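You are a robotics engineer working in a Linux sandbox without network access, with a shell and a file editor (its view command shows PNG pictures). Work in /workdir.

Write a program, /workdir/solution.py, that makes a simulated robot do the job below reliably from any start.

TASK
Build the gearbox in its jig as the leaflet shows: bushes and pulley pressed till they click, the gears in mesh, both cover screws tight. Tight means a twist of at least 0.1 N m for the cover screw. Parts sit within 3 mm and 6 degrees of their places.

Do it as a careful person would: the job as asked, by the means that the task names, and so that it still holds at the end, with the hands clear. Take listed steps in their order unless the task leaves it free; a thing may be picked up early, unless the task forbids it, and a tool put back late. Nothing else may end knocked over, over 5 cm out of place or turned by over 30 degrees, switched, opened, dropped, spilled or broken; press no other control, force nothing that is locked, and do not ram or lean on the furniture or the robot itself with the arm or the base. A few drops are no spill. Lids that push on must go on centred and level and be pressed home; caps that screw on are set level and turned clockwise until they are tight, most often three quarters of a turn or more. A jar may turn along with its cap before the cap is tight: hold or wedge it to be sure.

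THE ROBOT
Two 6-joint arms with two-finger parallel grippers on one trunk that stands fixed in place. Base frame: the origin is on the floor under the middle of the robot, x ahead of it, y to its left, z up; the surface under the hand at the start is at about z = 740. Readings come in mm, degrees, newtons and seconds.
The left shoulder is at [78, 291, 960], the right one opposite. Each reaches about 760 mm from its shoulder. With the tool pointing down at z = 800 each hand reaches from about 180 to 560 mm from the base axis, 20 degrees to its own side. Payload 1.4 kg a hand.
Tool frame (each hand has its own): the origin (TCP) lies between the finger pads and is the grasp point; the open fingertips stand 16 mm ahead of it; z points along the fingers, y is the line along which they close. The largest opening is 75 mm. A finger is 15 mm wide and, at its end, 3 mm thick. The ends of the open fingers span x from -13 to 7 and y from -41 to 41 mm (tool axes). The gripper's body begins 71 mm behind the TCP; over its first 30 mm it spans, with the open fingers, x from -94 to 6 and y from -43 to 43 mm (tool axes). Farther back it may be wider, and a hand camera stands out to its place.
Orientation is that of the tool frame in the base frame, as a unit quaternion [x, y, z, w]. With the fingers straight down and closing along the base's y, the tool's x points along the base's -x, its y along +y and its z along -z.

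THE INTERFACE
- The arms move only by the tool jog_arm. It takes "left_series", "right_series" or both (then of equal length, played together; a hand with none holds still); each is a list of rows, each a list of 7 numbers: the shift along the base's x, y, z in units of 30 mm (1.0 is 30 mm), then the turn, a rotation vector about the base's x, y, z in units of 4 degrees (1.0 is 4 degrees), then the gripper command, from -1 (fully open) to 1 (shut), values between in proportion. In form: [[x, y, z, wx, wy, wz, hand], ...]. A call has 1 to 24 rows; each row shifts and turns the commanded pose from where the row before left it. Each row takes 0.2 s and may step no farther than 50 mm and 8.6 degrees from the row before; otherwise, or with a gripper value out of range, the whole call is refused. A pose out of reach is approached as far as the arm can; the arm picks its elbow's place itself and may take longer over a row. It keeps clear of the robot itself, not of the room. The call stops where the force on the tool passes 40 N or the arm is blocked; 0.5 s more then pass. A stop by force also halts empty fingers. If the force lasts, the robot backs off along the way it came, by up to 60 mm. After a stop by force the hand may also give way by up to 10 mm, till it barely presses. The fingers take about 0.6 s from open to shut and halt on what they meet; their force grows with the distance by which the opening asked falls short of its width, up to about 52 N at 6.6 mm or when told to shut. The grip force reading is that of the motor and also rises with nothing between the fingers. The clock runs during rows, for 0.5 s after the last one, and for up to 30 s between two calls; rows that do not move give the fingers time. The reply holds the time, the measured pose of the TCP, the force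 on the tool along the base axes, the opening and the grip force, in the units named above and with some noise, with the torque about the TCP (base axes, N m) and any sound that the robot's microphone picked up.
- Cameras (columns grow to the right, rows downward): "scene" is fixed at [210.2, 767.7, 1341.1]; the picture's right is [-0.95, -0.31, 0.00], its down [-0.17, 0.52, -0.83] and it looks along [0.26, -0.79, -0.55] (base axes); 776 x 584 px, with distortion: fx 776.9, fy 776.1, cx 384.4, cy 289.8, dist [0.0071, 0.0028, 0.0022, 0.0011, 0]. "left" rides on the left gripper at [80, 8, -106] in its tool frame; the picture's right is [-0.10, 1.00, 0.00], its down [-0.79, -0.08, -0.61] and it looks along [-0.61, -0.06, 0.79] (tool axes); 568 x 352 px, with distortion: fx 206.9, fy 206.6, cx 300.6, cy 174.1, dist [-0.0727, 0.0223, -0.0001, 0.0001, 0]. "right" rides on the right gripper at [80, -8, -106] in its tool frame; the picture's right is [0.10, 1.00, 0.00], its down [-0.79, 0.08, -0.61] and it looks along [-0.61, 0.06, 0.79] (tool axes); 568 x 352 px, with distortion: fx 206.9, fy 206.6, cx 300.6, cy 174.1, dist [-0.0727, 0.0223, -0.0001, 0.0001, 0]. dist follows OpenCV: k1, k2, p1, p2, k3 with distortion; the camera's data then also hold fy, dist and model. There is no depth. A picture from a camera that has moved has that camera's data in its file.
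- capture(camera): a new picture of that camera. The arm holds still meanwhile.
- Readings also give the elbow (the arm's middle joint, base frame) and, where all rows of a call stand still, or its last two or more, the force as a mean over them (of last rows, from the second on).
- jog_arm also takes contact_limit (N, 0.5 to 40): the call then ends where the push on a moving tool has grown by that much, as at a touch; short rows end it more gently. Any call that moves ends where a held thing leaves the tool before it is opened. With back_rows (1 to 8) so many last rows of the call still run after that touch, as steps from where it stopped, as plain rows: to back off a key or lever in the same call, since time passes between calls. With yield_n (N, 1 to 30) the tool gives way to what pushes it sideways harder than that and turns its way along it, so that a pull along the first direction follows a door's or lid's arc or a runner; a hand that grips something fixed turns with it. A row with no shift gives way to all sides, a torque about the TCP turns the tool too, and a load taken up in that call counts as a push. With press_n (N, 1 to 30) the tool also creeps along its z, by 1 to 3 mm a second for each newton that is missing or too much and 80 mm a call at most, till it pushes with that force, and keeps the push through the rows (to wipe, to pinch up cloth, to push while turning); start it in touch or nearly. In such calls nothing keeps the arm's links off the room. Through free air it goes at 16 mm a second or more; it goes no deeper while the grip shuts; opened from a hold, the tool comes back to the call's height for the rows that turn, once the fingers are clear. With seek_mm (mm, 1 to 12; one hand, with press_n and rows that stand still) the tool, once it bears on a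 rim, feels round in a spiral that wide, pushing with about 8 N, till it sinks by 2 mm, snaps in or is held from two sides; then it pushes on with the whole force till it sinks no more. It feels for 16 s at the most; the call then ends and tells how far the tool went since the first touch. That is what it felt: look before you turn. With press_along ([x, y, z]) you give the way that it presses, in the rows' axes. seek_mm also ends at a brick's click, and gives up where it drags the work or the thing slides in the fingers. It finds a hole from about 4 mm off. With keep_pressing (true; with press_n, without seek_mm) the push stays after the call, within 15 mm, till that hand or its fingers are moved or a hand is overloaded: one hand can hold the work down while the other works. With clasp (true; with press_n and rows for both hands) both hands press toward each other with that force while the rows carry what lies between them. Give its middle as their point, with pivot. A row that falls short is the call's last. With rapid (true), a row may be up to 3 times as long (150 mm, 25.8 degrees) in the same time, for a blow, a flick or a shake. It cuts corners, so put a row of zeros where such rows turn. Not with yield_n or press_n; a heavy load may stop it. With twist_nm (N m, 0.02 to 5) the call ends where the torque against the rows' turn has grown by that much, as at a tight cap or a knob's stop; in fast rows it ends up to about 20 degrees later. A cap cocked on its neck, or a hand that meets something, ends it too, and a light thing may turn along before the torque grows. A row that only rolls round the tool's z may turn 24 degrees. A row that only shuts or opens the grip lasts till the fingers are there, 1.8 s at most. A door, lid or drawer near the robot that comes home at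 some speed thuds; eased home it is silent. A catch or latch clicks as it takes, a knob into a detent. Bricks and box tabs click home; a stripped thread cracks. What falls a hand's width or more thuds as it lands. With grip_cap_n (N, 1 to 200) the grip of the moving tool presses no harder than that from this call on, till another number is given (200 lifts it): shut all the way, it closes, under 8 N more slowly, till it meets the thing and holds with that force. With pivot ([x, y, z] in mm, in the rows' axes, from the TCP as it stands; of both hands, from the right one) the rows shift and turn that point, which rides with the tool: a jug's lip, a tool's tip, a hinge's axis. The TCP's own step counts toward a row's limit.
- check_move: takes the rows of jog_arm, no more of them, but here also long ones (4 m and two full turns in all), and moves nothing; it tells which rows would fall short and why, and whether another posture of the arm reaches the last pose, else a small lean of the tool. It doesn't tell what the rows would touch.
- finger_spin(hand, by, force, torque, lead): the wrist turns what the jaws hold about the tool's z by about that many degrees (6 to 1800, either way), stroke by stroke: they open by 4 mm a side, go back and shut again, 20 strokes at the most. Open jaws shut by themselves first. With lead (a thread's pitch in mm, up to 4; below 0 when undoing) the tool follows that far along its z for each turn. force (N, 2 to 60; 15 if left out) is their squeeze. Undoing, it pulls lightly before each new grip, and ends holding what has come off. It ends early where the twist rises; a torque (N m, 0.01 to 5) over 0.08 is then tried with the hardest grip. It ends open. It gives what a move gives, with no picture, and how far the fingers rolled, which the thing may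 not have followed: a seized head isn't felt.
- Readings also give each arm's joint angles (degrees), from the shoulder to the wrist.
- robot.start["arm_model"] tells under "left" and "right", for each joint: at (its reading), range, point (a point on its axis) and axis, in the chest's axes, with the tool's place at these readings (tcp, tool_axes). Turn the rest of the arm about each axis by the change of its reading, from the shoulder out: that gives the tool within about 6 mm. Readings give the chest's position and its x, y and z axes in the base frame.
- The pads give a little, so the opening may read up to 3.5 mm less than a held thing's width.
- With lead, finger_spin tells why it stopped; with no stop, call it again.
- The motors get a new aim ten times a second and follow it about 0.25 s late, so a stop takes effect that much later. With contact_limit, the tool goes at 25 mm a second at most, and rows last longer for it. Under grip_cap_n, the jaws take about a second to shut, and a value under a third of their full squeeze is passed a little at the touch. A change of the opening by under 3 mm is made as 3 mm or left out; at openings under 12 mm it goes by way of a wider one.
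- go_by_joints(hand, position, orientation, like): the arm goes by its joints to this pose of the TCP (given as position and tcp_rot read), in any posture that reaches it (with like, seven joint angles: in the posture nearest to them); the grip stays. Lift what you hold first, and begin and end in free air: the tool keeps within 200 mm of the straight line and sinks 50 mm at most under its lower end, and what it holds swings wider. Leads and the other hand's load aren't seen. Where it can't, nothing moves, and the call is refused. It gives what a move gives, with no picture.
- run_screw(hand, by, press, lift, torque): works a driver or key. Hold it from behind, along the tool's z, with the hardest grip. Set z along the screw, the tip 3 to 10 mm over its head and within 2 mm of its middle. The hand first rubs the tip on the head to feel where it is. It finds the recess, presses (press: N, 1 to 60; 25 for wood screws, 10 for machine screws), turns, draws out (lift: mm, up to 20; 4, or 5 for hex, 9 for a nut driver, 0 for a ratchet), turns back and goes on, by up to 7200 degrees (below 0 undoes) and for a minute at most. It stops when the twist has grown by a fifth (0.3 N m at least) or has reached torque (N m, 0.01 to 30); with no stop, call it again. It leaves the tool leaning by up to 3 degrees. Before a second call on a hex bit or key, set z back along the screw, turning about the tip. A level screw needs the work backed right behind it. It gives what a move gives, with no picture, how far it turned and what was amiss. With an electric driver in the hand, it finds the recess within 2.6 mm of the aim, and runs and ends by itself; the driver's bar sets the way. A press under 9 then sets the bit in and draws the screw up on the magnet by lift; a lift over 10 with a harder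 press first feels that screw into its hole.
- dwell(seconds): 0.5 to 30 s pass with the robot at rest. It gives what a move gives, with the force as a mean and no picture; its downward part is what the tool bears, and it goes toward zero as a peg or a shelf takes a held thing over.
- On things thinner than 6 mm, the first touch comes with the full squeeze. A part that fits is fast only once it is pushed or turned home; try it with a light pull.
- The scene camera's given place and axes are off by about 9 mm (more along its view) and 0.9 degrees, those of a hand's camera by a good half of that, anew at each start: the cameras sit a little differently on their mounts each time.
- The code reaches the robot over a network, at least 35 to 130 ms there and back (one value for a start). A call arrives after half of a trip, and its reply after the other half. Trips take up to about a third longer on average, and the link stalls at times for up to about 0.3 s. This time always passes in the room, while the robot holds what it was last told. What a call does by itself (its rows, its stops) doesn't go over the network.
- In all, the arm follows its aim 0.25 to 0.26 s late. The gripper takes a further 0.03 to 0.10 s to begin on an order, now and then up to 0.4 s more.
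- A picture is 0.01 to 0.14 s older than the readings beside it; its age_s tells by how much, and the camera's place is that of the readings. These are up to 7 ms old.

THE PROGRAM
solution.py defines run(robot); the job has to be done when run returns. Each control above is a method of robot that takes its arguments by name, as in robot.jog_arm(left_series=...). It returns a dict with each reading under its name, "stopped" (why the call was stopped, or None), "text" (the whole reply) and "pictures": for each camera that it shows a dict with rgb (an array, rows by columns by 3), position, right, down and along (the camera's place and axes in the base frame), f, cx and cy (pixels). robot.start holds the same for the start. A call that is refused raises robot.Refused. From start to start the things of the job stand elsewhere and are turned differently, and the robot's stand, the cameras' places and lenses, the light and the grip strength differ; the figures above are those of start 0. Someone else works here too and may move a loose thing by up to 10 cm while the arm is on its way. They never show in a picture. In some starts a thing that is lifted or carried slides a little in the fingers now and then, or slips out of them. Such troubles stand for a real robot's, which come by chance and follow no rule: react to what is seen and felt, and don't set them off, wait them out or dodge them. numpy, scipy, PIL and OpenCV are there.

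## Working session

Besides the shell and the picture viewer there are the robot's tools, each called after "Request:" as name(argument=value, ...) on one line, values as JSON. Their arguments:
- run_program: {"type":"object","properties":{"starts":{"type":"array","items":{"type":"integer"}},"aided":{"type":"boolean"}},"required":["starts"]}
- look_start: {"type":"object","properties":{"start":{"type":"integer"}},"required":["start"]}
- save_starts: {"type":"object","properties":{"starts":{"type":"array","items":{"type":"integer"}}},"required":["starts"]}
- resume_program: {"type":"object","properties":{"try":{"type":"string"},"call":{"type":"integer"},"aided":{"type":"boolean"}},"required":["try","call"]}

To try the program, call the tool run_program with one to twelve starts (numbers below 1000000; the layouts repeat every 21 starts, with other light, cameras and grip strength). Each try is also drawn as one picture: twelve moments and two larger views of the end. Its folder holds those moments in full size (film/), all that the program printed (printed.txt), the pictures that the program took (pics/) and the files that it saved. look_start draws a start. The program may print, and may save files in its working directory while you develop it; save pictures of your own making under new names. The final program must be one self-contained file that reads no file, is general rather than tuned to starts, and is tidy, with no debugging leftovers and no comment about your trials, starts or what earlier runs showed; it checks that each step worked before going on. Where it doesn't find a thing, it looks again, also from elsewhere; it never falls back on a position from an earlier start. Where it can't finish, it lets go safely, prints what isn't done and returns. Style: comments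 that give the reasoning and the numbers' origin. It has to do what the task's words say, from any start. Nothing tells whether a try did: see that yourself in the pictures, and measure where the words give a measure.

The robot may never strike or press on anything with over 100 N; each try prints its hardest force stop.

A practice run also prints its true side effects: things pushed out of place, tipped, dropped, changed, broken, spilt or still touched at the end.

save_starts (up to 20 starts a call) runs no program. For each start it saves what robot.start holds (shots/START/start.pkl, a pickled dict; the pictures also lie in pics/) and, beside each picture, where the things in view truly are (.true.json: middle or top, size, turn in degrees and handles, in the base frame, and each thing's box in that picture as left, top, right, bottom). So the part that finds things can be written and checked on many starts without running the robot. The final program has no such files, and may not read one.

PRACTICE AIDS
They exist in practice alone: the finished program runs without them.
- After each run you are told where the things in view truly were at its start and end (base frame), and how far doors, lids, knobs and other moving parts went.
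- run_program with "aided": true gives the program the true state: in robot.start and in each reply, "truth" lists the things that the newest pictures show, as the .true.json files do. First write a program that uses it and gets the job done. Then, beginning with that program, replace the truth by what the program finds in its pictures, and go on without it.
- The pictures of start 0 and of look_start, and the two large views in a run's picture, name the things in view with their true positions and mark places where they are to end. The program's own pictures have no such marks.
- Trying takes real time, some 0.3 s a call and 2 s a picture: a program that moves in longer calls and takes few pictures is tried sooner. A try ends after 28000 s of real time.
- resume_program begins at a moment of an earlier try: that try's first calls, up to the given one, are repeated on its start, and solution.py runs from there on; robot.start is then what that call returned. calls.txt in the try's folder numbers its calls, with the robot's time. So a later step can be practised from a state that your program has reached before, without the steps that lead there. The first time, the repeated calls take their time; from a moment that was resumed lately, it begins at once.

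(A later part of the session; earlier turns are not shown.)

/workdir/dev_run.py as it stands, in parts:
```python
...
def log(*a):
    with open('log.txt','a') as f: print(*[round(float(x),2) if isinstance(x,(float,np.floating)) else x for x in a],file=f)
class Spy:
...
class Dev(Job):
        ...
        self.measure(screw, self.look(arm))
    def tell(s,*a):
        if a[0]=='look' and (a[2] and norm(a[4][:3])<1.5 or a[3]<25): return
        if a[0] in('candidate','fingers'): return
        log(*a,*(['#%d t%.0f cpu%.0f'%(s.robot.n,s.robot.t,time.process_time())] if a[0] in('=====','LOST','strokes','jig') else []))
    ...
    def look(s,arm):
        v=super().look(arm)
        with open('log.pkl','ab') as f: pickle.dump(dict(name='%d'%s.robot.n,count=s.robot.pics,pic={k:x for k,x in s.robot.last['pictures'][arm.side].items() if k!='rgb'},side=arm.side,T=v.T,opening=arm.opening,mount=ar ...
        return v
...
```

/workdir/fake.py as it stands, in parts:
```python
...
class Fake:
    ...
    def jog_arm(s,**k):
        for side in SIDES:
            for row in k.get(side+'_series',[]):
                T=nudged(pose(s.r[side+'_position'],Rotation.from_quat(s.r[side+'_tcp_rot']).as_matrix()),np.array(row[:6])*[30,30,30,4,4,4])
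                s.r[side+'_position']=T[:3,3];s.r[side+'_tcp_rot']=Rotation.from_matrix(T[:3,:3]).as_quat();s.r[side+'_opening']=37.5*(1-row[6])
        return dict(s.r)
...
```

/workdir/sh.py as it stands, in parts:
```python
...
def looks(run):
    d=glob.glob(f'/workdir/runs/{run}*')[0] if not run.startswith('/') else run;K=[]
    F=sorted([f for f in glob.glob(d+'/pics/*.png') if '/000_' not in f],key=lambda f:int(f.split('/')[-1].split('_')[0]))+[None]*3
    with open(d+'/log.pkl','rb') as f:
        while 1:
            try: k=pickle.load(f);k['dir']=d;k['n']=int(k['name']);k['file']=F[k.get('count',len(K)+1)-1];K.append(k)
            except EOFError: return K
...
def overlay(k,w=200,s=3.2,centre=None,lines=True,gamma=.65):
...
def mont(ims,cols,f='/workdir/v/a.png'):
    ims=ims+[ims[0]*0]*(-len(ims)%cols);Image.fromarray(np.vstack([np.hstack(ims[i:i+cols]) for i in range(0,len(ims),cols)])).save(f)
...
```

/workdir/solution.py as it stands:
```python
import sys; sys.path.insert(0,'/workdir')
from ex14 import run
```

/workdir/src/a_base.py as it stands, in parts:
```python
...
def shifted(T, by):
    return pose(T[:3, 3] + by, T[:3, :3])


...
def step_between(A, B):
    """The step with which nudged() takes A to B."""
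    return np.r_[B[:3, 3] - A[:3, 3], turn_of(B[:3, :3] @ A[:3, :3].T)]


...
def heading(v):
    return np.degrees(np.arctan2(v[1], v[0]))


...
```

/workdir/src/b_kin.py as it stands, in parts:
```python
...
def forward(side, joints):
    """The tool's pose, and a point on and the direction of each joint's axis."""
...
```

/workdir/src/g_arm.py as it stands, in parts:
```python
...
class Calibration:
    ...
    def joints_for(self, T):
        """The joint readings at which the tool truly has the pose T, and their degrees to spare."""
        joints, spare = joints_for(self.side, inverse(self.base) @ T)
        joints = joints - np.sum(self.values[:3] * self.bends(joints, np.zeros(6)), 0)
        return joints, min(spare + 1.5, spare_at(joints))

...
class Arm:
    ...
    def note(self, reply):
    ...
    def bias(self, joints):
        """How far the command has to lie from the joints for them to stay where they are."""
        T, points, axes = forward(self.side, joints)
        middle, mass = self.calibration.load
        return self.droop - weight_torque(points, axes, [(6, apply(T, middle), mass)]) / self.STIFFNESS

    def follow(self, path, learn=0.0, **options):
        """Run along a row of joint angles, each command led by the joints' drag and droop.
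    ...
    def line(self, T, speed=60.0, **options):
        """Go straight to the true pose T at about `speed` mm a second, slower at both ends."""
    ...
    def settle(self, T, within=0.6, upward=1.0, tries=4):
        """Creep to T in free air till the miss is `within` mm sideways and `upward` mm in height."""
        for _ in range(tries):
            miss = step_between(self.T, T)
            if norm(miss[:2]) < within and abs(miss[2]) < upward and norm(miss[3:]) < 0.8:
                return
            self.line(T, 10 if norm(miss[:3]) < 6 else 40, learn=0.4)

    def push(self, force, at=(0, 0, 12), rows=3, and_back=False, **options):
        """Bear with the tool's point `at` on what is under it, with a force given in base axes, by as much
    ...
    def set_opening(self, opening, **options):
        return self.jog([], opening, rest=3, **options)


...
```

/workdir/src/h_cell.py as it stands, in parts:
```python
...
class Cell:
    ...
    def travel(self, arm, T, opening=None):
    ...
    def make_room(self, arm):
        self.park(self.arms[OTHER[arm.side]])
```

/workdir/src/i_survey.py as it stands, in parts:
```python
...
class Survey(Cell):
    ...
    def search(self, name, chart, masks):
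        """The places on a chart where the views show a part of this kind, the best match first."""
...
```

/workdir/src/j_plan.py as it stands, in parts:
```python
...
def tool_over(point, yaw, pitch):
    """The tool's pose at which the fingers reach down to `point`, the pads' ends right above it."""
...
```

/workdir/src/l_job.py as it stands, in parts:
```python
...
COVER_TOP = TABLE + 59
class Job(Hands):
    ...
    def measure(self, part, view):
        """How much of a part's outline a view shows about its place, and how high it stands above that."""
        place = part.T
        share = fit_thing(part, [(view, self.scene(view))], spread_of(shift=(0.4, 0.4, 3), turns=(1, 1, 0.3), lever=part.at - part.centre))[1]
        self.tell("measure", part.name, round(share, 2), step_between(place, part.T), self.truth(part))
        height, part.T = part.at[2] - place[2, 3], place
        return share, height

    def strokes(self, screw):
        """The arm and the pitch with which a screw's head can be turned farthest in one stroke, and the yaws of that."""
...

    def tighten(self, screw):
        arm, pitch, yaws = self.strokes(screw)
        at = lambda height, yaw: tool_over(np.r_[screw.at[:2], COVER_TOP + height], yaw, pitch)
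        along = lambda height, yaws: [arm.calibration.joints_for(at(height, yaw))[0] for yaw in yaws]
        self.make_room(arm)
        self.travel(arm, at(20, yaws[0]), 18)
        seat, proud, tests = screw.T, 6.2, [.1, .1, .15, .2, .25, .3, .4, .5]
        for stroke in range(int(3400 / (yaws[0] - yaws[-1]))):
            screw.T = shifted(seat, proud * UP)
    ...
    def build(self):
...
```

```bash
cd /workdir; echo "== 10"; cut -c1-220 runs/028_start10/log.txt | head -60; echo "== 5"; tail -32 runs/028_start5/log.txt | cut -c1-220
```

```text
== 10
jig [ 595.5 -148.   740. ] 452 566 #0 t0 cpu0
look right 367 437 [ 22.8 -48.5  -7.5  -3.1   5.    0.8] True 367
look right 462 523 [-1.8 -1.5 -0.1 -0.   0.1  0. ] False 462
look right 453 494 [ 2.2  1.8 -0.1 -0.   0.7  0. ] False 453
look right 583 619 [ 0.1 -1.8 -0.9 -0.3 -0.4  0.1] False 583
look right 354 358 [-3.1 -2.8  0.1  0.1  0.3  0. ] False 354
look right 572 600 [ 2.7  0.2 -1.1 -0.2 -0.1 -0.4] False 572
look right 0 530 [0. 0. 0. 0. 0. 0.] True 28
look right 592 622 [-4.9 -2.3 -0.2  0.2  0.1 -0.1] True 592
look left 430 473 [ 12.9 -31.7   3.7   1.6   1.4  -1. ] True 430
look left 487 524 [-0.6  0.9 -1.9 -0.2  0.2  0.2] False 487
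look left 463 520 [ 1.9 -0.1 -1.4  0.2 -0.2 -0.1] False 463
look left 548 595 [ 0.9 -0.4  1.3 -0.1 -0.  -0.2] False 548
look left 199 235 [-1.5 -0.3  0.3 -0.2  0.   0. ] False 199
look right 352 383 [-0.2  1.4 -1.5  0.1  0.  -0. ] False 352
look right 324 408 [-0.5  3.  -0.5 -0.1  0.1  0.2] False 324
look right 466 500 [ 1.4  0.9  1.7 -0.3  0.1 -0.2] False 466
look right 282 343 [-0.9  3.2  0.2 -0.1  0.1  0.1] False 282
look right 280 318 [ 0.6  1.8  0.1  0.2 -0.  -0.1] False 280
look right 334 421 [-1.7  0.1  0.6  0.1  0.2 -0. ] False 334
found stepped shaft true [ 430. -310.  774.] tilt 0 yaw -90.0 | err [0. 0. 0.] lean 0.0
found short shaft true [ 465. -310.  767.] tilt 0 yaw -90.0 | err [0. 0. 0.] lean 0.0
found black shaft true [ 500. -310.  777.] tilt 0 yaw -90.0 | err [0. 0. 0.] lean 0.0
found case true [460.  49. 753.] tilt 0 yaw -82.0 | err [-0.2  0.6 -0. ] lean 0.0
found cover true [685. 129. 751.] tilt 0 yaw -5.0 | err [1.7 1.3 0.5] lean 0.0
found cream gear true [ 425. -181.  753.] tilt 0 yaw 179.0 | err [ 0.6  0.3 -0. ] lean 0.0
found pulley true [ 494. -184.  747.] tilt 0 yaw -42.0 | err [ 0.1 -0.4 -0. ] lean 0.0
found spacer true [ 583. -262.  744.] tilt 0 yaw -51.0 | err [-0.1  0.6  0.5] lean 0.0
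found pinion true [ 682. -147.  753.] tilt 0 yaw 140.0 | err [ 3.2  2.  -0. ] lean 0.0
found bush true [373. -10. 747.] tilt 0 yaw -66.0 | err [-0.7 -0.5  0. ] lean 0.0
found bush true [ 407. -239.  747.] tilt 0 yaw -177.0 | err [ 0.3  0.1 -0. ] lean 0.0
found bush true [675.  39. 747.] tilt 0 yaw -157.0 | err [ 0.1  0.2 -0. ] lean 0.0
found screw true [ 402. -358.  744.] tilt 84 yaw 19.0 | err [ 0.6 -1.2 -0.3] lean 85.0
found screw true [457. -77. 744.] tilt 84 yaw -1.0 | err [-0.8 -1.2 -0.3] lean 85.0
found blue gear true [548.  96. 748.] tilt 0 yaw -38.0 | err [-0.2  0.6  0.5] lean 0.0
===== case r y97 p35 at[466.   7. 767.] room16.3 least0.6 -> r y90 p35 at[ 596. -153.  777.] room16.3 least1.5 #67 t122 cpu14
locate case 0.45 [-0.4 -0.1 -0.   0.   0.  -0.8]
locate case 0.41 [ 0.3 -0.2 -0.   0.  -0.  -0.1]
LOST the case is no longer where it was #71 t129 cpu15
truth true [460.  49. 753.] tilt 0 yaw -82.0 | err [-0.6  0.5 -0. ] lean 0.0
  neighbour screw [ 0.2  0.6 -0.   0.   0.   0.7]
  neighbour blue gear [-0.  -0.3  0.  -0.   0.  -0. ]
found again case [464.9  11.5 740. ] true [460.  49. 753.] tilt 0 yaw -82.0 | err [-0.9  0.7 -0. ] lean 0.0
===== case r y98 p35 at[465.   7. 767.] room16.3 least0.6 -> r y90 p35 at[ 596. -153.  777.] room16.3 least1.5 #79 t144 cpu15
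locate case 0.52 [ 0.7 -0.7 -0.   0.  -0.  -0.8]
locate case 0.37 [ 0.1 -0.2 -0.   0.  -0.  -0. ]
LOST the case is no longer where it was #84 t154 cpu16
truth true [460.  49. 753.] tilt 0 yaw -82.0 | err [-0.2 -0.  -0. ] lean 0.0
  neighbour screw [ 0.2 -0.1 -0.  -0.   0.  -1.1]
  neighbour blue gear [ 0.1 -0.1 -0.  -0.   0.  -0. ]
found again case [465.3  11.  740. ] true [460.  49. 753.] tilt 0 yaw -82.0 | err [-1.   0.8 -0. ] lean 0.0
===== case r y98 p35 at[465.   7. 767.] room16.3 least0.6 -> r y90 p35 at[ 596. -153.  777.] room16.3 least1.5 #92 t169 cpu17
locate case 0.55 [ 0.   0.1 -0.   0.  -0.  -0.7]
locate case 0.33 [-0.  0. -0.  0. -0. -0.]
LOST the case is no longer where it was #97 t180 cpu17
truth true [460.  49. 753.] tilt 0 yaw -82.0 | err [-0.9  0.8 -0. ] lean 0.0
  neighbour screw [-0.3  0.2 -0.   0.   0.   0.4]
  neighbour blue gear [-0.2 -0.  -0.  -0.   0.   0. ]
found again case [464.6  11.8 740. ] true [460.  49. 753.] tilt 0 yaw -82.0 | err [-1.   0.7 -0. ] lean 0.0
===== case r y98 p35 at[465.   7. 767.] room16.3 least0.6 -> r y90 p35 at[ 596. -153.  777.] room16.3 least1.5 #105 t194 cpu18
== 5
stroke 22 0.04 [0.1 0.  0.4] 9.2 9.0 done 150.1 proud -1.6 tz -0.01 0.04 lag -0.04 grip 52.7 [ 0.1  0.2 -0.7]
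measure screw 0.59 [-0.   0.  -0.3  0.2  0.  -0. ] true [490. -75. 786.] tilt 0 yaw 61.0 | err [-0.  -0.  -0.7] lean 0.2
stroke 23 0.03 [-0.4  0.1  0.3] 9.2 9.0 done 150.2 proud -2.0 tz 0.00 -0.01 lag -0.23 grip 53.4 [-4.4 -3.9 -0.1]
measure screw 0.77 [ 0.2  0.1 -0.6 -0.   0.5  0. ] true [490. -75. 786.] tilt 0 yaw 60.0 | err [ 0.3  0.1 -0.9] lean 0.5
stroke 24 0.02 [-0.1  0.1  0.2] 9.2 9.0 done 149.3 proud -2.4 tz -0.02 0.08 lag 0.58 grip 53.7 [-1.2 -0.9  0.4]
measure screw 0.59 [-0.1  0.  -0.5  0.2 -0.2 -0. ] true [490. -75. 786.] tilt 0 yaw 60.0 | err [-0.1 -0.1 -0.9] lean 0.3
static 0.5:0.41/0.04 1.0:0.56/0.05 1.5:0.91/0.06 2.0:0.81/0.04 2.5:0.82/0.08 3.0:0.87/0.09 4.0:0.63/0.04 5.0:0.71/0.02 7.0:0.03/0.02 10.0:-0.25/-0.03
stroke 25 static [-0.1  0.   0.2] 9.2 9.0 done 10.6 proud -2.4 tz 0.00 -0.03 lag -0.68 grip 53.6 [2.8 1.4 4. ]
measure screw 0.77 [-0.1  0.  -0.7  0.2 -0.3 -0. ] true [490. -75. 786.] tilt 0 yaw 60.0 | err [-0.2 -0.1 -1.1] lean 0.4
stroke 26 0.1 [ 1.  -0.2  0.2] 9.5 9.0 done 149.7 proud -2.8 tz 0.01 0.06 lag -0.03 grip 53.5 [-3.7 -1.5  1.1]
measure screw 0.55 [-0.  -0.   0.8  0.1 -0.  -0. ] true [490. -75. 786.] tilt 0 yaw 59.0 | err [-0.  -0.1  0.5] lean 0.1
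===== pulley r y11 p25 at[564. -32. 758.] room5.9 least0.7 -> r y30 p25 at[486.  38. 818.] room7.6 least0.4 #997 t1629 cpu59
locate pulley 0.0 [0. 0. 0. 0. 0. 0.]
LOST the pulley is no longer where it was #999 t1633 cpu59
truth true [568. -49. 747.] tilt 0 yaw -54.0 | err [ 0.1 -0.6  0. ] lean 0.0
found again pulley [567.1 -31.6 740. ] true [568. -49. 747.] tilt 0 yaw -54.0 | err [-0.1 -0.1 -0. ] lean 0.0
===== pulley r y6 p25 at[564. -31. 758.] room6.6 least0.7 -> r y30 p25 at[486.  38. 818.] room7.6 least0.4 #1006 t1640 cpu60
locate pulley 0.0 [0. 0. 0. 0. 0. 0.]
LOST the pulley is no longer where it was #1008 t1642 cpu60
truth true [568. -49. 747.] tilt 0 yaw -54.0 | err [-0.1 -0.1 -0. ] lean 0.0
found again pulley [566.9 -31.1 740. ] true [568. -49. 747.] tilt 0 yaw -54.0 | err [ 0.  -0.2 -0. ] lean 0.0
===== pulley r y9 p25 at[564. -32. 758.] room5.9 least0.7 -> r y30 p25 at[486.  38. 818.] room7.6 least0.4 #1015 t1649 cpu61
locate pulley 0.0 [0. 0. 0. 0. 0. 0.]
LOST the pulley is no longer where it was #1017 t1651 cpu61
truth true [568. -49. 747.] tilt 0 yaw -54.0 | err [ 0.  -0.2 -0. ] lean 0.0
found again pulley [567.  -31.2 740. ] true [568. -49. 747.] tilt 0 yaw -54.0 | err [ 0.1 -0.1 -0. ] lean 0.0
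===== pulley r y10 p25 at[564. -32. 758.] room5.9 least0.7 -> r y30 p25 at[486.  38. 818.] room7.6 least0.4 #1024 t1658 cpu63
locate pulley 0.0 [0. 0. 0. 0. 0. 0.]
LOST the pulley is no longer where it was #1026 t1661 cpu63
truth true [568. -49. 747.] tilt 0 yaw -54.0 | err [ 0.1 -0.1 -0. ] lean 0.0
found again pulley [567.1 -31.1 740. ] true [568. -49. 747.] tilt 0 yaw -54.0 | err [-0.3 -0.2 -0. ] lean 0.0
END calls 1034 pics 179 t 1672.3 cpu 63.42 MB 334
```

```bash
cd /workdir; cat > sh2.py <<'E'
"""sh2.py RUN:call ... [-w W] [-c cols] [-l 0/1]"""
import sys; from sh import *
a=sys.argv[1:];o={'-w':200,'-c':2,'-l':1}
while a[-2:-1] and a[-2] in o: o[a[-2]]=int(a[-1]);a=a[:-2]
ims=[]
for x in a:
    r,n=x.split(':');K=looks(r);k=min(K,key=lambda k:abs(k['n']-int(n)));ims.append(overlay(k,o['-w'],1300/o['-c']/o['-w'],lines=o['-l']))
mont(ims,o['-c'])
E
python3 sh2.py 028_start10:69 028_start10:71 028_start5:999 028_start5:1008 -w 568
```

```text
(no output)
```

View /workdir/v/a.png

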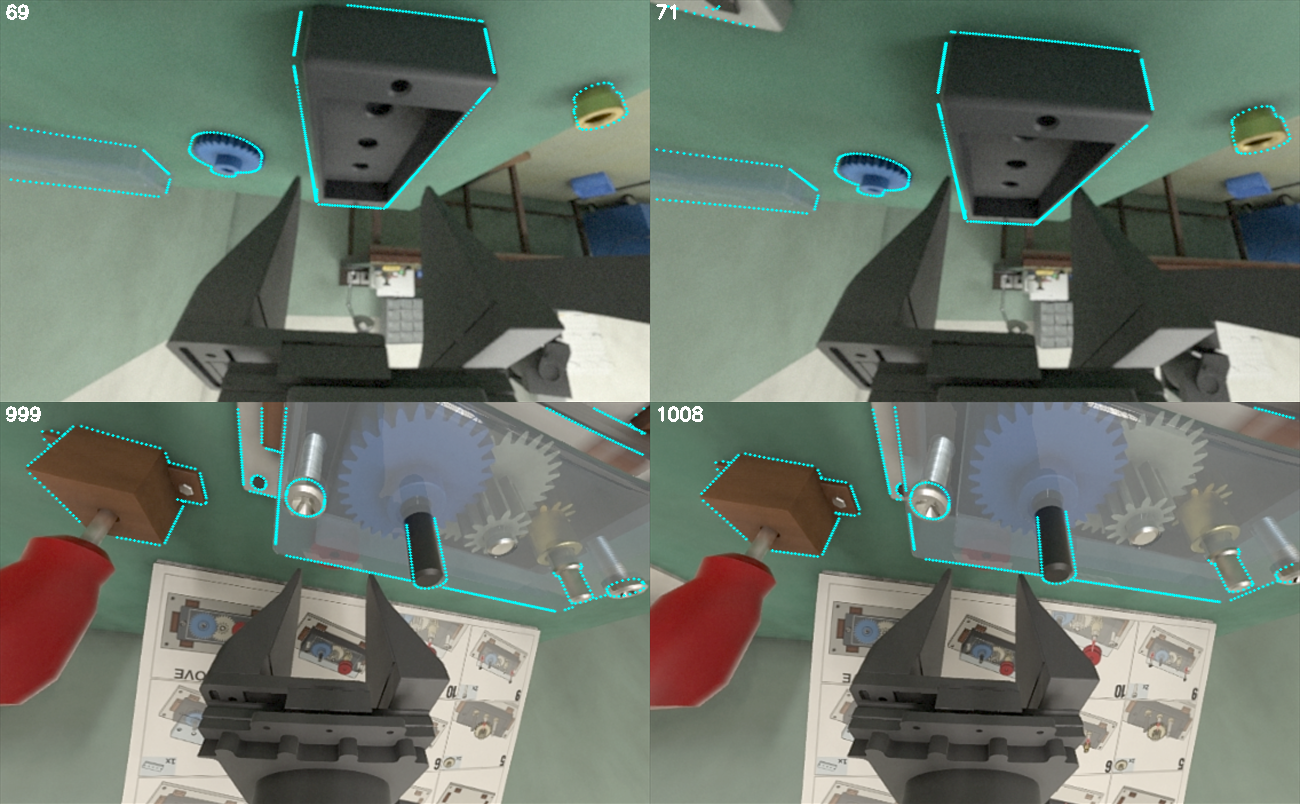

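```bash
cd /workdir; echo "== 7"; grep -v "^look" runs/028_start7/log.txt | tail -n +16 | cut -c1-190 | head -64; echo "== 1"; tail -32 runs/028_start1/log.txt | cut -c1-200 | grep -v "^    "
```

```text
== 7
found screw true [500. -32. 744.] tilt 84 yaw 167.0 | err [ 1.1  1.2 -0.3] lean 85.0
===== case r y1 p30 at[449.  57. 767.] room16.2 least0.4 -> r y0 p30 at[ 593. -120.  777.] room9.2 least0.3 #47 t76 cpu11
locate case 0.98 [ 1.   0.2 -0.  -0.   0.  -0.3]
locate case 0.91 [-0.3  0.1 -0.  -0.   0.   0.2]
at grasp [ 0.   0.2  0.   0.1 -0.2  0.1]
opening 13.9 14.0
in hand case 0.77 [ 0.7  0.6  0.1 -0.2  0.   0.1] 13.9 true [439. 110. 760.] tilt 2 yaw -89.0 | err [ 0.2  0.6 -0.4] lean 2.4
in hand case 0.82 [ 0.9  0.  -0.3 -0.2  0.3  0. ] 13.9 true [588. -59. 783.] tilt 1 yaw -90.0 | err [-0.3 -1.  -0.1] lean 0.8
in hand case 0.8 [ 0.7  0.4 -0.1 -0.3  0.5 -0.1] 13.9 true [589. -60. 770.] tilt 0 yaw -90.0 | err [-0.2 -0.1  0.6] lean 0.4
hover [ 1.9  0.4  1.6  0.1 -0.2 -0. ]
try 0 [0. 0.] [0.4 0.1 6.6]
  pushed [-0.7 -0.9  2.3] [ 0.8  0.5 -2.3]
down -0.0 [-3.2 -1.3  0.6]
measure case 0.96 [-0.1  0.2 -0.1  0.1  0.5  0. ] true [590. -60. 763.] tilt 0 yaw -90.0 | err [-0.   0.2 -0.1] lean 0.5
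===== bush r y10 p35 at[ 413. -208.  763.] room12.6 least0.4 -> r y30 p35 at[593. -26. 775.] room6.3 least0.4 #70 t110 cpu12
locate bush 0.89 [-1.1  0.3 -0.   0.   0.  -0. ]
locate bush 0.91 [-0.2 -0.  -0.   0.   0.  -0. ]
at grasp [-0.2  0.2 -0.3  0.1  0.3  0.1]
opening 13.7 14.1
in hand bush 0.83 [-0.1  0.2  0.  -0.  -0.   0. ] 13.7 true [ 410. -211.  767.] tilt 0 yaw 25.0 | err [ 0.4 -0.2 -0.2] lean 0.0
in hand bush 0.54 [ 0.  -0.1  0.1  0.   0.  -0. ] 13.7 true [592. -30. 783.] tilt 0 yaw 44.0 | err [ 0.1 -1.  -0.1] lean 0.1
slid? 0.52 [ 1.5 -0.1 -2.4  0.   4.  -0. ]
in hand bush 0.7 [ 0.1  0.2 -0.  -0.  -0.   0. ] 13.7 true [590. -28. 769.] tilt 0 yaw 44.0 | err [ 0.  -0.5  0.3] lean 0.4
hover [-0.6  0.2 -0.5  0.1 -0.1 -0.1]
try 0 [0. 0.] [ 0.7 -0.5  4.2]
  pushed [ 0.2 -0.1  3.4] [2.2 1.4 3. ]
  pushed [-1.1 -1.   0.2] [1.9 0.  4.6]
down 1.5 [4.8 1.9 0.9]
on top [ 2.1  0.9  0.5  0.1 -0.5 -0.1] [-1.2 -0.2  0.2]
  !! 101 heard: snap 
press 24 [ 1.9  0.4 -1.   0.1 -0.4 -0.2] [ 4.3  1.9 -0.7] ['snap']
measure bush 0.82 [-0.1  0.2  0.4 -0.1 -0.   0. ] true [590. -28. 759.] tilt 0 yaw 45.0 | err [-0.1 -0.3  0.4] lean 0.1
===== bush r y51 p45 at[465. 214. 762.] room12.7 least0.5 -> r y9 p45 at[590. -56. 774.] room5.6 least0.2 #104 t151 cpu13
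locate bush 0.82 [-1.3 -3.3  0.  -0.  -0.  -0. ]
locate bush 0.73 [ 0.8 -0.2 -0.  -0.   0.  -0. ]
at grasp [ 0.1 -0.   0.6 -0.1  0.1 -0.1]
opening 13.2 14.1
in hand bush 0.83 [-0.2  0.2 -0.1 -0.   0.1  0. ] 13.2 true [461. 214. 761.] tilt 1 yaw -167.0 | err [-1.  -4.2  1. ] lean 1.1
in hand bush 0.61 [ 0.   0.   0.1 -0.   0.1  0. ] 13.2 true [593. -56. 779.] tilt 1 yaw 151.0 | err [-3.8 -1.2  0.7] lean 0.6
in hand bush 1.0 [ 0.2  0.   0.1 -0.   0.   0. ] 13.2 true [594. -56. 770.] tilt 1 yaw 151.0 | err [-4.5 -1.4  0.4] lean 0.6
hover [-0.6 -1.3 -0.   0.1  0.  -0.1]
try 0 [0. 0.] [2.9 2.7 6.7]
  pushed [2.5 2.3 5.4] [0.4 0.4 3.2]
  pushed [2.3 2.6 5.2] [2.4 1.6 5.1]
try 1 [0. 0.] [2.8 1.2 5.8]
  pushed [2.6 1.1 5.5] [-0.2 -0.4  3.1]
  pushed [2.2 1.5 4.7] [-2.9 -0.7  6.4]
try 2 [1.2 0. ] [2.4 1.7 6. ]
  pushed [2.6 1.8 5.6] [-0.1  0.5  3.8]
  pushed [2.4 1.5 4.4] [-1.8  0.6  5.1]
try 3 [-1.2  0. ] [1.  1.6 6.3]
  pushed [1.3 0.4 5.2] [-2.9 -1.9  2.6]
  pushed [0.9 0.7 4.8] [-1.3 -0.4  5.1]
in hand bush 0.86 [ 0.2 -0.   0.2 -0.  -0.  -0. ] 13.2 true [593. -58. 767.] tilt 2 yaw 152.0 | err [-3.8 -0.6  0.7] lean 0.1
hover [ 0.5  0.   0.6  0.  -0.2  0.1]
try 4 [0.6 1. ] [3.4 2.5 5.7]
  pushed [3.5 2.1 5.3] [-0.5  0.   4.4]
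  pushed [2.7 2.1 4.3] [-1.6 -0.2  4. ]
try 5 [-0.6 -1. ] [1.3 0.5 5.7]
  pushed [1.  0.5 5.3] [-1.3 -1.1  2.7]
  pushed [0.6 0.5 4.6] [-0.3 -0.9  3.9]
try 6 [-0.6  1. ] [1.7 1.5 7.1]
  pushed [1.6 0.7 5.1] [-1.7 -0.8  2.7]
  pushed [1.4 0.9 4.5] [-0.8 -0.5  6. ]
== 1
try 0 [0. 0.] [ 2.   1.3 44.7]
  pushed [ 2.1  1.6 43. ] [-5.3 -1.7  3.5]
  pushed [ 1.2  1.2 41.7] [-3.2 -2.4  5.4]
try 1 [0. 0.] [ 1.4  1.1 43.8]
  pushed [ 2.1  1.6 43.3] [0.6 0.1 3.3]
  pushed [ 2.3  1.3 42.5] [0.5 0.6 5.8]
try 2 [1.2 0. ] [ 3.5  1.9 44.6]
  pushed [ 2.4  1.3 43.4] [-0.1 -0.2  3.1]
  pushed [ 3.3  1.7 42.6] [-0.8  0.   7.2]
try 3 [-1.2  0. ] [ 0.2  0.1 42.3]
  pushed [-3.8 -1.7 34.8] [0.1 0.5 1.6]
down 1.8 [0.5 0.3 0.4]
measure spacer 0.68 [ 0.1 -0.3  0.1  0.1  0.  -0. ] true [590. -42. 771.] tilt 0 yaw -164.0 | err [ 0.1  0.2 -0.4] lean 0.1
===== blue gear r y-21 p35 at[ 628. -257.  765.] room6.7 least0.3 -> r y20 p35 at[585. -36. 800.] room6.6 least0.4 #374 t512 cpu33
locate blue gear 0.71 [ 0.8 -0.1  0.  -0.  -0.  -0. ]
locate blue gear 0.76 [-0.5  0.2  0.   0.  -0.   0. ]
at grasp [ 0.2 -1.   0.5 -0.1 -0.2 -0.1]
opening 16.2 16.2
in hand blue gear 0.77 [ 0.2  0.4 -0.7 -0.   0.   0. ] 16.2 true [ 633. -264.  765.] tilt 1 yaw 17.0 | err [-1.  -0.6  0.9] lean 0.8
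FAILED the right arm can't get out of the way
Traceback (most recent call last):
  File "/workdir/dev_run.py", line 78, in run
  File "/workdir/src/l_job.py", line 199, in build
  File "/workdir/src/h_cell.py", line 190, in park
a_base.Failed: the right arm can't get out of the way

END calls 383 pics 104 t 524.4 cpu 34.31 MB 293
```

```bash
cd /workdir; cat > stat.py <<'E'
import re,sys,glob,collections
for f in sorted(sum([glob.glob(f'runs/{r}*/log.txt') for r in sys.argv[1:]],[])):
    cur=None;out=[]
    for l in open(f):
        if l.startswith('====='):
            m=re.match(r'===== (.*?) ([lr]) y(-?\d+) p(-?\d+) .*-> . y(-?\d+) p(-?\d+)',l);cur=[m[1].split()[0],int(m[6]),0,'',0];out.append(cur)
        elif l.startswith('try') and cur: cur[2]+=1
        elif l.startswith('mesh') and cur: cur[4]+=1
        elif l.startswith('in hand') and 'err' in l and not cur[2]: cur[3]=','.join('%.0f'%float(x) for x in re.search(r'err \[(.*?)\]',l)[1].split()[:2]).replace('-0','0')
    print(f.split('/')[1],' '.join('%s/p%d(%s)x%d%s'%(c[0][:4],c[1],c[3],c[2],'m%d'%c[4] if c[4] else '') for c in out if c[2]))
E
mv stat.py tries.py; python3 tries.py 027 028
```

```text
027_start0 case/p25()x1 bush/p40()x1 bush/p25()x1 bush/p25()x1 step/p30()x1 shor/p35()x1 blac/p35()x2 crea/p25()x3 pini/p45()x1m1 spac/p30()x1 blue/p35()x1m2 cove/p30()x2 scre/p55()x1
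028_start1 case/p50(0,0)x1 bush/p35(0,0)x4 bush/p35(0,0)x2 bush/p30(1,0)x1 step/p40(1,0)x1 shor/p35(0,0)x1 blac/p35(-1,-1)x1 crea/p40(-1,-1)x1 pini/p45(0,0)x1m1 spac/p35(-1,-1)x4
028_start10 
028_start14 case/p20(0,0)x1 bush/p25(0,0)x1 bush/p20(0,0)x1
028_start3 case/p20(0,0)x1 bush/p35(0,0)x1 bush/p40(-1,0)x4 bush/p35(0,0)x1 step/p25(0,0)x1 shor/p30(0,0)x1 blac/p30(0,0)x1 crea/p25(0,0)x1 pini/p25(0,0)x1m1 spac/p45(1,-1)x1 blue/p25(-1,0)x2m1 cove/p25(0,1)x1 scre/p60(1,0)x1
028_start4 
028_start5 case/p30(0,-2)x2 bush/p25(0,1)x1 bush/p25(0,0)x1 bush/p25(0,0)x1 step/p35(0,0)x1 shor/p25(0,0)x1 blac/p20(0,0)x4 crea/p25(0,0)x1 pini/p25(0,0)x1m2 spac/p25(0,0)x1 blue/p35(0,1)x1m1 cove/p30(0,0)x1 scre/p55(0,0)x1 scre/p60(1,0)x4
028_start7 case/p30(0,0)x1 bush/p35(0,0)x1 bush/p45(-4,-1)x20
028_start8 case/p20(0,0)x1 bush/p30(0,0)x1 bush/p20(0,0)x2 bush/p20(0,0)x2 step/p20(0,-1)x1 shor/p20(0,0)x4 blac/p20(1,0)x6 crea/p20(0,0)x1 pini/p30(1,0)x1m1 spac/p20(0,0)x1 blue/p35(0,0)x4m1 cove/p35(0,0)x1 scre/p60(1,1)x1
```

```bash
cd /workdir; ls runs/028_start5 | head -20; cat runs/028_start5/printed.txt | tail -20 | cut -c1-400; grep -E "^(stroke|static|measure screw|strokes)" runs/028_start5/log.txt | cut -c1-170 | sed -n '18,48p'
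```

```text
calls.txt
film
film.png
log.pkl
log.txt
pics
printed.txt
solution.py
Gave up: the pulley keeps getting lost. Not done: pulley
stroke 11 0.1 [-0.5  0.6 -0.3] 9.5 9.5 done 149.7 proud 1.8 tz 0.00 0.01 lag -0.09 grip 53.4 [-3.2  0.8 -1.1]
measure screw 0.75 [ 0.  -0.   0.4  0.1  0.1 -0. ] true [490.  55. 788.] tilt 0 yaw -27.0 | err [ 0.1 -0.1 -0.2] lean 0.2
stroke 12 0.1 [ 0.3  0.2 -0.2] 9.5 9.2 done 149.7 proud 1.3 tz 0.00 0.03 lag 0.03 grip 53.3 [-2.1  0.  -1.2]
stroke 13 0.1 [0.6 0.2 0.2] 9.5 9.5 done 150.1 proud 0.9 tz 0.01 0.05 lag -0.17 grip 52.8 [-5.8  1.6 -0.1]
measure screw 0.61 [-0.1  0.1  0.6 -0.2 -0.2 -0. ] true [490.  55. 787.] tilt 0 yaw 36.0 | err [-0.1  0.1  0.2] lean 0.3
stroke 14 0.1 [ 1.4 -0.1  0.4] 9.5 9.0 done 149.1 proud 0.5 tz 0.03 0.18 lag 0.71 grip 53.0 [-5.5  1.4  0.7]
measure screw 0.53 [-0.   0.1  0.9 -0.1 -0.1 -0. ] true [490.  55. 786.] tilt 0 yaw -65.0 | err [-0.1  0.1  1. ] lean 0.2
stroke 15 0.1 [ 1.4 -0.2  0.2] 9.0 9.0 done 148.7 proud 0.1 tz 0.02 0.13 lag 0.98 grip 53.1 [-3.9  1.9  0.2]
measure screw 0.56 [-0.1  0.1  1.  -0.2 -0.2 -0. ] true [490.  55. 786.] tilt 0 yaw -66.0 | err [-0.1  0.2  0.7] lean 0.3
stroke 16 0.1 [ 1.  -0.4  0.5] 9.0 9.0 done 148.7 proud -0.3 tz 0.05 0.15 lag 0.73 grip 53.1 [-4.   1.5 -0.2]
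measure screw 0.58 [-0.   0.   1.2 -0.  -0.   0. ] true [490.  55. 786.] tilt 0 yaw -67.0 | err [-0.   0.   0.8] lean 0.0
static 0.5:0.32/0.03 1.0:0.37/0.10 1.5:1.04/0.03 2.0:0.91/0.10 2.5:0.74/0.11 3.0:0.78/0.09 4.0:1.33/0.08 5.0:0.92/0.13 7.0:1.53/0.12 10.0:1.26/0.16
stroke 17 static [ 0.5 -0.3  0. ] 9.0 9.0 done 8.7 proud -0.3 tz 0.02 0.16 lag 0.71 grip 53.2 [ 1.2 -2.5  4. ]
measure screw 0.53 [-0.   0.   1.2 -0.   0.   0. ] true [490.  55. 786.] tilt 0 yaw -68.0 | err [-0.   0.   0.9] lean 0.0
stroke 18 0.08 [ 0.4 -0.2  0.2] 9.0 9.0 done 149.2 proud -0.8 tz -0.03 0.26 lag 0.67 grip 53.2 [-6.1  1.6  0.3]
measure screw 0.58 [-0.   0.1  0.9 -0.1 -0.1 -0. ] true [490.  55. 786.] tilt 0 yaw -69.0 | err [-0.1  0.1  0.6] lean 0.2
stroke 19 0.06 [-0.1  0.6  0.4] 9.0 9.0 done 148.8 proud -1.2 tz -0.03 0.13 lag 0.93 grip 53.3 [-3.   0.9  0.3]
measure screw 0.55 [ 0.1 -0.1 -1.   0.3  0.2  0. ] true [490.  55. 786.] tilt 0 yaw -70.0 | err [ 0.1 -0.2 -1.3] lean 0.4
stroke 20 0.04 [ 0.1  1.  -0.3] 9.0 9.0 done 0.1 proud -1.2 tz -0.01 -0.07 lag 0.00 grip 53.1 [-1.2  1.7 -1.1]
measure screw 0.55 [ 0.  -0.  -0.6  0.2  0.1  0. ] true [490.  55. 786.] tilt 0 yaw -69.0 | err [ 0.1 -0.1 -0.9] lean 0.2
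stroke 21 0.03 [-0.5  0.2  0.1] 9.0 9.0 done 148.9 proud -1.6 tz -0.03 0.12 lag 1.06 grip 52.8 [-1.9  0.6  0.7]
measure screw 0.58 [-0.   0.1  1.2 -0.1 -0.1  0. ] true [490.  55. 786.] tilt 0 yaw -71.0 | err [-0.1  0.1  0.9] lean 0.2
stroke 22 0.02 [0.3 0.5 0.3] 9.0 9.0 done 1.1 proud -1.6 tz 0.05 -0.06 lag 0.00 grip 52.9 [-1.   1.2 -0.9]
measure screw 0.66 [-0.2  0.2  1.  -0.5 -0.5  0. ] true [490.  55. 786.] tilt 0 yaw -70.0 | err [-0.3  0.3  0.7] lean 0.7
static 0.5:0.25/0.07 1.0:0.34/-0.01 1.5:0.61/0.05 2.0:0.48/0.07 2.5:0.63/0.09 3.0:0.55/0.06 4.0:0.24/0.07 5.0:0.73/0.05 7.0:0.71/0.10 10.0:1.14/0.14
stroke 23 static [ 0.2 -0.7  0.2] 9.0 9.0 done 8.9 proud -1.6 tz 0.02 0.14 lag 1.15 grip 52.8 [ 2.  -1.4  2.6]
measure screw 0.63 [ 0.   0.   1.2 -0.  -0.   0. ] true [490.  55. 786.] tilt 0 yaw -71.0 | err [0.  0.  0.9] lean 0.0
stroke 24 0.1 [ 0.3 -0.3  0.3] 9.0 9.0 done 149.1 proud -2.0 tz -0.01 0.12 lag 0.80 grip 52.8 [-3.6  2.1 -1.3]
measure screw 0.59 [ 0.1 -0.  -0.5  0.   0.4 -0. ] true [490.  55. 786.] tilt 0 yaw -71.0 | err [ 0.2 -0.1 -0.9] lean 0.4
measure screw 0.32 [-0.   0.  -0.4 -0.  -0.   0. ] true [490. -75. 792.] tilt 0 yaw -108.0 | err [-0.   0.  -6.7] lean 0.0
strokes 3.47 right 25 [104.5 -45.5] #728 t1124 cpu54
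```

```bash
cd /workdir; for r in 028_start5 028_start3 028_start8 027_start0; do echo == $r; grep -E "^(stroke|static|measure screw|strokes)" runs/$r/log.txt | python3 -c "
import sys,re
y=None
for l in sys.stdin:
    if l.startswith('strokes'): print(l.strip())
    elif l.startswith('measure'):
        m=re.search(r'true \[(.*?)\] tilt \d+ yaw (\S+)',l); y=m and (m[1].split()[2],m[2])
    elif l.startswith('stroke'):
        m=re.search(r'proud (\S+)',l)
        if float(m[1])<1.0: print(y,re.sub(r' grip \S+','',l.strip())[7:110])
"; done 2>&1 | cut -c1-135 | grep -v static | awk 'NR>12' | head -64
```

```text
strokes 3.47 right 25 [104.5 -45.5] #728 t1124 cpu54
('788.', '-61.0') 15 0.1 [-0.7 -0.2  0.2] 9.0 9.0 done 149.2 proud 0.6 tz -0.02 0.15 lag 0.90 [ 3.1  2.1 -0.2]
('786.', '72.0') 16 0.1 [ 0.9 -0.8  0.4] 9.2 9.0 done 150.0 proud 0.2 tz -0.05 -0.03 lag -0.27 [-3.1 -1.5  1.8]
('786.', '65.0') 17 0.1 [0.1 0.5 0.2] 9.2 9.0 done 19.2 proud 0.1 tz -0.01 0.04 lag 0.00 [-1.1 -0.8 -1.5]
('786.', '64.0') 18 0.1 [0.9 0.1 0.3] 9.2 9.0 done 149.9 proud -0.3 tz 0.03 -0.05 lag -0.16 [-3.9 -3.   0.4]
('786.', '63.0') 20 0.08 [0.  0.1 0.4] 9.2 9.0 done 150.0 proud -0.7 tz 0.01 0.01 lag -0.09 [-3.1 -2.1 -0.2]
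('786.', '63.0') 21 0.06 [-0.   0.  -0.2] 9.5 9.0 done 150.2 proud -1.2 tz 0.01 -0.02 lag -0.20 [-5.  -2.2 -0.7]
('786.', '62.0') 22 0.04 [0.1 0.  0.4] 9.2 9.0 done 150.1 proud -1.6 tz -0.01 0.04 lag -0.04 [ 0.1  0.2 -0.7]
('786.', '61.0') 23 0.03 [-0.4  0.1  0.3] 9.2 9.0 done 150.2 proud -2.0 tz 0.00 -0.01 lag -0.23 [-4.4 -3.9 -0.1]
('786.', '60.0') 24 0.02 [-0.1  0.1  0.2] 9.2 9.0 done 149.3 proud -2.4 tz -0.02 0.08 lag 0.58 [-1.2 -0.9  0.4]
('786.', '60.0') 26 0.1 [ 1.  -0.2  0.2] 9.5 9.0 done 149.7 proud -2.8 tz 0.01 0.06 lag -0.03 [-3.7 -1.5  1.1]
== 028_start3
strokes 3.37 left 25 [ 65.8 -99.2] #399 t577 cpu36
('787.', '-37.0') 13 0.1 [1.6 0.3 0.2] 9.4 9.0 done 164.7 proud 0.6 tz -0.02 0.04 lag 0.45 [-4.9  1.3 -0.5]
('786.', '12.0') 14 0.1 [-0.1  0.6  0.2] 9.2 9.2 done 164.8 proud 0.2 tz 0.05 0.12 lag 0.49 [-5.4  2.2 -0.3]
('786.', '3.0') 15 0.1 [-0.9  0.2 -0. ] 9.0 9.2 done 164.7 proud -0.3 tz 0.07 0.02 lag 0.57 [-2.8  0.  -0.7]
('786.', '1.0') 17 0.08 [ 1.8 -0.1  0.4] 9.0 9.0 done 164.0 proud -0.8 tz -0.01 0.07 lag 1.15 [-3.   0.9 -1.3]
('786.', '-1.0') 18 0.06 [ 0.8 -0.6  0.3] 9.0 9.2 done 164.1 proud -1.2 tz -0.02 0.05 lag 0.94 [-1.2  0.   0.4]
('786.', '-2.0') 19 0.04 [0.5 0.3 0.2] 9.0 9.0 done 53.8 proud -1.4 tz 0.01 0.00 lag 0.00 [-1.1  0.6 -0.7]
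('786.', '-2.0') 20 0.03 [-1.7  1.   0.5] 9.0 9.4 done 163.8 proud -1.8 tz -0.01 0.18 lag 1.34 [ 5.  -0.1  1.3]
('786.', '-4.0') 21 0.02 [0.3 0.4 0.2] 9.2 9.2 done 39.1 proud -1.9 tz -0.03 -0.09 lag 0.00 [-1.2 -0.1 -0.6]
('786.', '-4.0') 23 0.1 [-0.2 -0.1  0.3] 9.2 9.4 done 163.9 proud -2.4 tz 0.01 0.11 lag 1.39 [1.  0.  1.3]
== 028_start8
strokes 3.67 left 25 [  34. -101.] #474 t631 cpu44
('787.', '10.0') 16 0.1 [0.3 1.1 0.3] 9.5 9.1 done 134.8 proud 0.9 tz 0.00 0.08 lag 0.27 [-3.6  2.7 -1.2]
('787.', '-124.0') 17 0.1 [ 0.6  0.8 -0.5] 9.1 9.1 done 134.9 proud 0.5 tz -0.01 0.05 lag 0.49 [-2.3  1.7 -1. ]
('787.', '102.0') 18 0.1 [ 0.6  0.6 -0.1] 9.1 9.1 done 134.8 proud 0.1 tz -0.05 -0.02 lag 0.30 [-6.2  4.1  0. ]
('786.', '8.0') 19 0.1 [ 1.9 -1.3  0.2] 9.1 9.1 done 134.2 proud -0.2 tz -0.01 0.15 lag 0.99 [ 4.1 -2.6  0.6]
('786.', '1.0') 21 0.08 [ 0.5  0.7 -0.1] 9.1 9.1 done 134.3 proud -0.6 tz 0.00 0.05 lag 0.67 [0.5 0.3 0.6]
('786.', '0.0') 22 0.06 [-0.1  0.  -0. ] 9.1 9.1 done 134.2 proud -1.0 tz -0.04 0.14 lag 0.79 [-3.4  1.8 -0.3]
('786.', '-1.0') 23 0.04 [-0.2  0.7 -0.5] 9.1 8.7 done 16.1 proud -1.0 tz -0.08 0.02 lag 0.00 [-1.4  1.8 -1.5]
('786.', '-1.0') 24 0.03 [ 0.7 -1.1  0.3] 9.1 8.7 done 14.8 proud -1.1 tz -0.02 0.00 lag 0.00 [-1.5  0.1 -0.9]
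('786.', '-1.0') 25 0.02 [-1.2  0.6 -0.1] 9.1 9.1 done 5.2 proud -1.1 tz -0.02 -0.11 lag 0.00 [-2.4  1.7 -1.4]
('786.', '0.0') 27 0.1 [ 2.8 -2.1  4.1] 0.0 0.0 done 4.2 proud -1.1 tz 0.00 -0.03 lag 0.00 [-5.5  4.2  0.4]
== 027_start0
strokes 3.75 left 25 [ 34.5 -85.5] #459 t698 cpu106
None 15 0.1 [-0.6  0.1 -0. ] 9.3 9.3 done 120 proud 0.9 [0.  0.1 0. ] [-1.5  0.9 -0.7]
None 16 0.1 [-0.5  0.7 -0.6] 9.0 9.3 done 119 proud 0.5 [0.1 0.  0.1] [3.2 1.1 1.6]
None 17 0.1 [ 0.6  0.6 -0.8] 9.3 9.0 done 120 proud 0.2 [-0.  -0.   0.1] [1.6 0.5 0. ]
None 18 0.1 [-0.5  1.2 -0.5] 9.3 9.0 done 120 proud 0.0 [ 0.  -0.1  0.1] [-3.   0.8  0.3]
None 19 0.1 [-0.3 -0.  -0.8] 9.0 9.0 done 120 proud 0.0 [0.1 0.  0.1] [ 0.6 -0.7  0.9]
None 20 0.1 [ 0.4  0.5 -0.3] 9.3 9.0 done 120 proud 0.0 [0.  0.  0.1] [-5.2  0.3 -0.5]
None 21 0.1 [ 0.8  0.2 -0.2] 9.0 9.0 done 119 proud 0.0 [-0.  -0.1  0.1] [-5.1  1.4  0.2]
None 22 0.1 [-1.2  0.6 -0.6] 9.0 9.0 done 119 proud 0.0 [ 0.  -0.   0.1] [-0.3  0.8  0.2]
None 23 0.1 [-0.7  0.7 -0.4] 9.3 9.0 done 119 proud 0.0 [0.  0.1 0.1] [ 1.2  0.1 -0.3]
None 24 0.1 [-1.   0.  -0.8] 9.0 9.0 done 119 proud 0.0 [ 0.  -0.1  0.2] [-5.8  2.4  0.8]
None 25 0.1 [-0.4  0.3 -0.6] 9.3 9.0 done 119 proud 0.0 [ 0.1 -0.   0.1] [-4.   1.  -1.4]
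None 26 0.1 [-0.3  1.  -0.5] 9.3 9.0 done 119 proud 0.0 [ 0.  -0.1  0.2] [-5.   1.7  1.2]
None 27 0.1 [-0.6  0.8 -0.5] 9.3 9.0 done 119 proud 0.0 [ 0.  -0.1  0.1] [-3.9  0.7  0. ]
```

```bash
cd /workdir; cp -r src src_bak_ctx8; python3 - <<'E'
s=open('dev_run.py').read()
a=s.index('    def tighten(self, screw):');b=s.index('    def tell(s,*a):')
open('dev_run.py','w').write(s[:a]+s[b:])
E
cat > ex15.py <<'E'
from dev_run import *
import l_job
L=l_job.LEAFLET;L[:]=[L[0],L[11],L[12]]
class X(Dev):
    def fetch_early(s): pass
    def tighten(self, screw):
        arm, pitch, yaws = self.strokes(screw)
        at = lambda height, yaw,p=pitch: tool_over(np.r_[screw.at[:2], COVER_TOP + height], yaw, p)
        along = lambda height, yaws: [arm.calibration.joints_for(at(height, yaw))[0] for yaw in yaws]
        self.make_room(arm)
        self.travel(arm, at(20, yaws[0]), 18)
        seat, proud = screw.T, 6.2
        tests=[(10,0)]*2+[(20,0)]*2+[(35,0)]*2+[(60,0)]*3+[(60,'slow'),(60,'slow'),(60,'fast'),(60,'fast'),(60,'dip'),(60,'dip')]
        def state(): 
            tz=arm.torque[2]+np.cross(arm.at-screw.at,arm.force)[2]/1000
            return '%.2f/%.2f'%(step_between(arm.command,arm.read)[5],tz)
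        for stroke in range(45):
            screw.T = shifted(seat, max(proud,0) * UP)
            if stroke % 4 == 0 or proud < 1: self.measure(screw, self.look(arm))
            F,how=(60,0) if proud>1.6 else (10,0) if proud>0 else tests.pop(0)
            height = max(proud - 1, 0.3)
            arm.line(at(height + 2, yaws[0]), 20, learn=0.3)
            arm.settle(at(height + 1.5, yaws[0]), 1, 1.5, 2)
            arm.line(at(height, yaws[0]), 8)
            if proud < 2: arm.push(-1.5 * UP, rows=2)
            miss = step_between(at(height, yaws[0]), arm.T)[:3]
            arm.jog([], max(0,9.6-6.6*F/52) if F<50 else 0, rest=5)
            start, opening, s0 = arm.T, arm.opening, state()
            h=height - (1 if stroke < 3 else 0.3)
            if how=='slow': arm.follow(along(h,np.linspace(yaws[0],yaws[0]-24,20)))
            elif how=='fast':
                P=[forward(arm.side,j+arm.bias(j))[0] for j in along(h,yaws[::3])];rows=[]
                for T in P:
                    st=step_between(arm.command,T);arm.command=T;rows.append([*map(float,st/[30,30,30,4,4,4]),1.0])
                r=self.robot.jog_arm(**{arm.side+'_series':rows},rapid=True);arm.note(r)
                if r['stopped']: arm.command=arm.read.copy()
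            elif how=='dip': arm.follow(along(h,yaws[:len(yaws)//2]))
            else: arm.follow(along(h, yaws))
            out=[state()]
            if proud<1.6:
                for _ in range(3): arm.note(self.robot.dwell(seconds=0.5));out.append(state())
            done = -step_between(start, arm.T)[5]
            proud = proud - done / 360
            self.tell("stroke", stroke, F,how, miss, opening, arm.opening, "done %.0f proud %.1f grip %s" % (done, proud,arm.reply[arm.side+'_grasp_force']),s0,'->',*out, arm.force)
            arm.set_opening(18)
            arm.line(shifted(arm.T, 3 * UP), 20)
            if not tests or "crack" in arm.heard: break
            arm.follow(along(height + 3.5, np.linspace(yaws[0] - done, yaws[0], int(abs(done) / 7.5) + 2)), learn=0.2)
        screw.T = seat
        arm.line(shifted(arm.T, 20 * UP))
        self.measure(screw, self.look(arm))
        for arm in self.arms.values():
            yaw=heading(screw.at-BASES[arm.side])
            if min(arm.calibration.joints_for(at(h,yaw,0))[1] for h in (0,20))>3:
                self.make_room(arm);self.travel(arm,at(20,yaw,0),18)
                for tq in (.1,.2,.3):
                    self.look(arm);arm.line(at(3,yaw,0),20,learn=.4);self.look(arm);arm.settle(at(2,yaw,0),.6,1);arm.line(at(.3,yaw,0),8);arm.push(-1.5*UP,rows=2)
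                    r=self.robot.finger_spin(hand=arm.side,by=90,torque=tq,lead=1.0);arm.note(r);arm.command=arm.read.copy();arm.adrift=True
                    log('SPIN',tq,[l for l in r['text'].split('\n') if not l.startswith(('left_','right_','chest'))])
                    arm.set_opening(18);arm.line(at(12,yaw,0),20,learn=.4);self.measure(screw,self.look(arm))
                break
def run(robot):
    j=X(Spy(robot))
    try: j.build()
    except Exception: log(traceback.format_exc());print('EXC')
    log('END calls',j.robot.n,'t',j.robot.t)
E
sed -i 's/from ex14 import/from ex15 import/' solution.py
```

```text
(no output)
```

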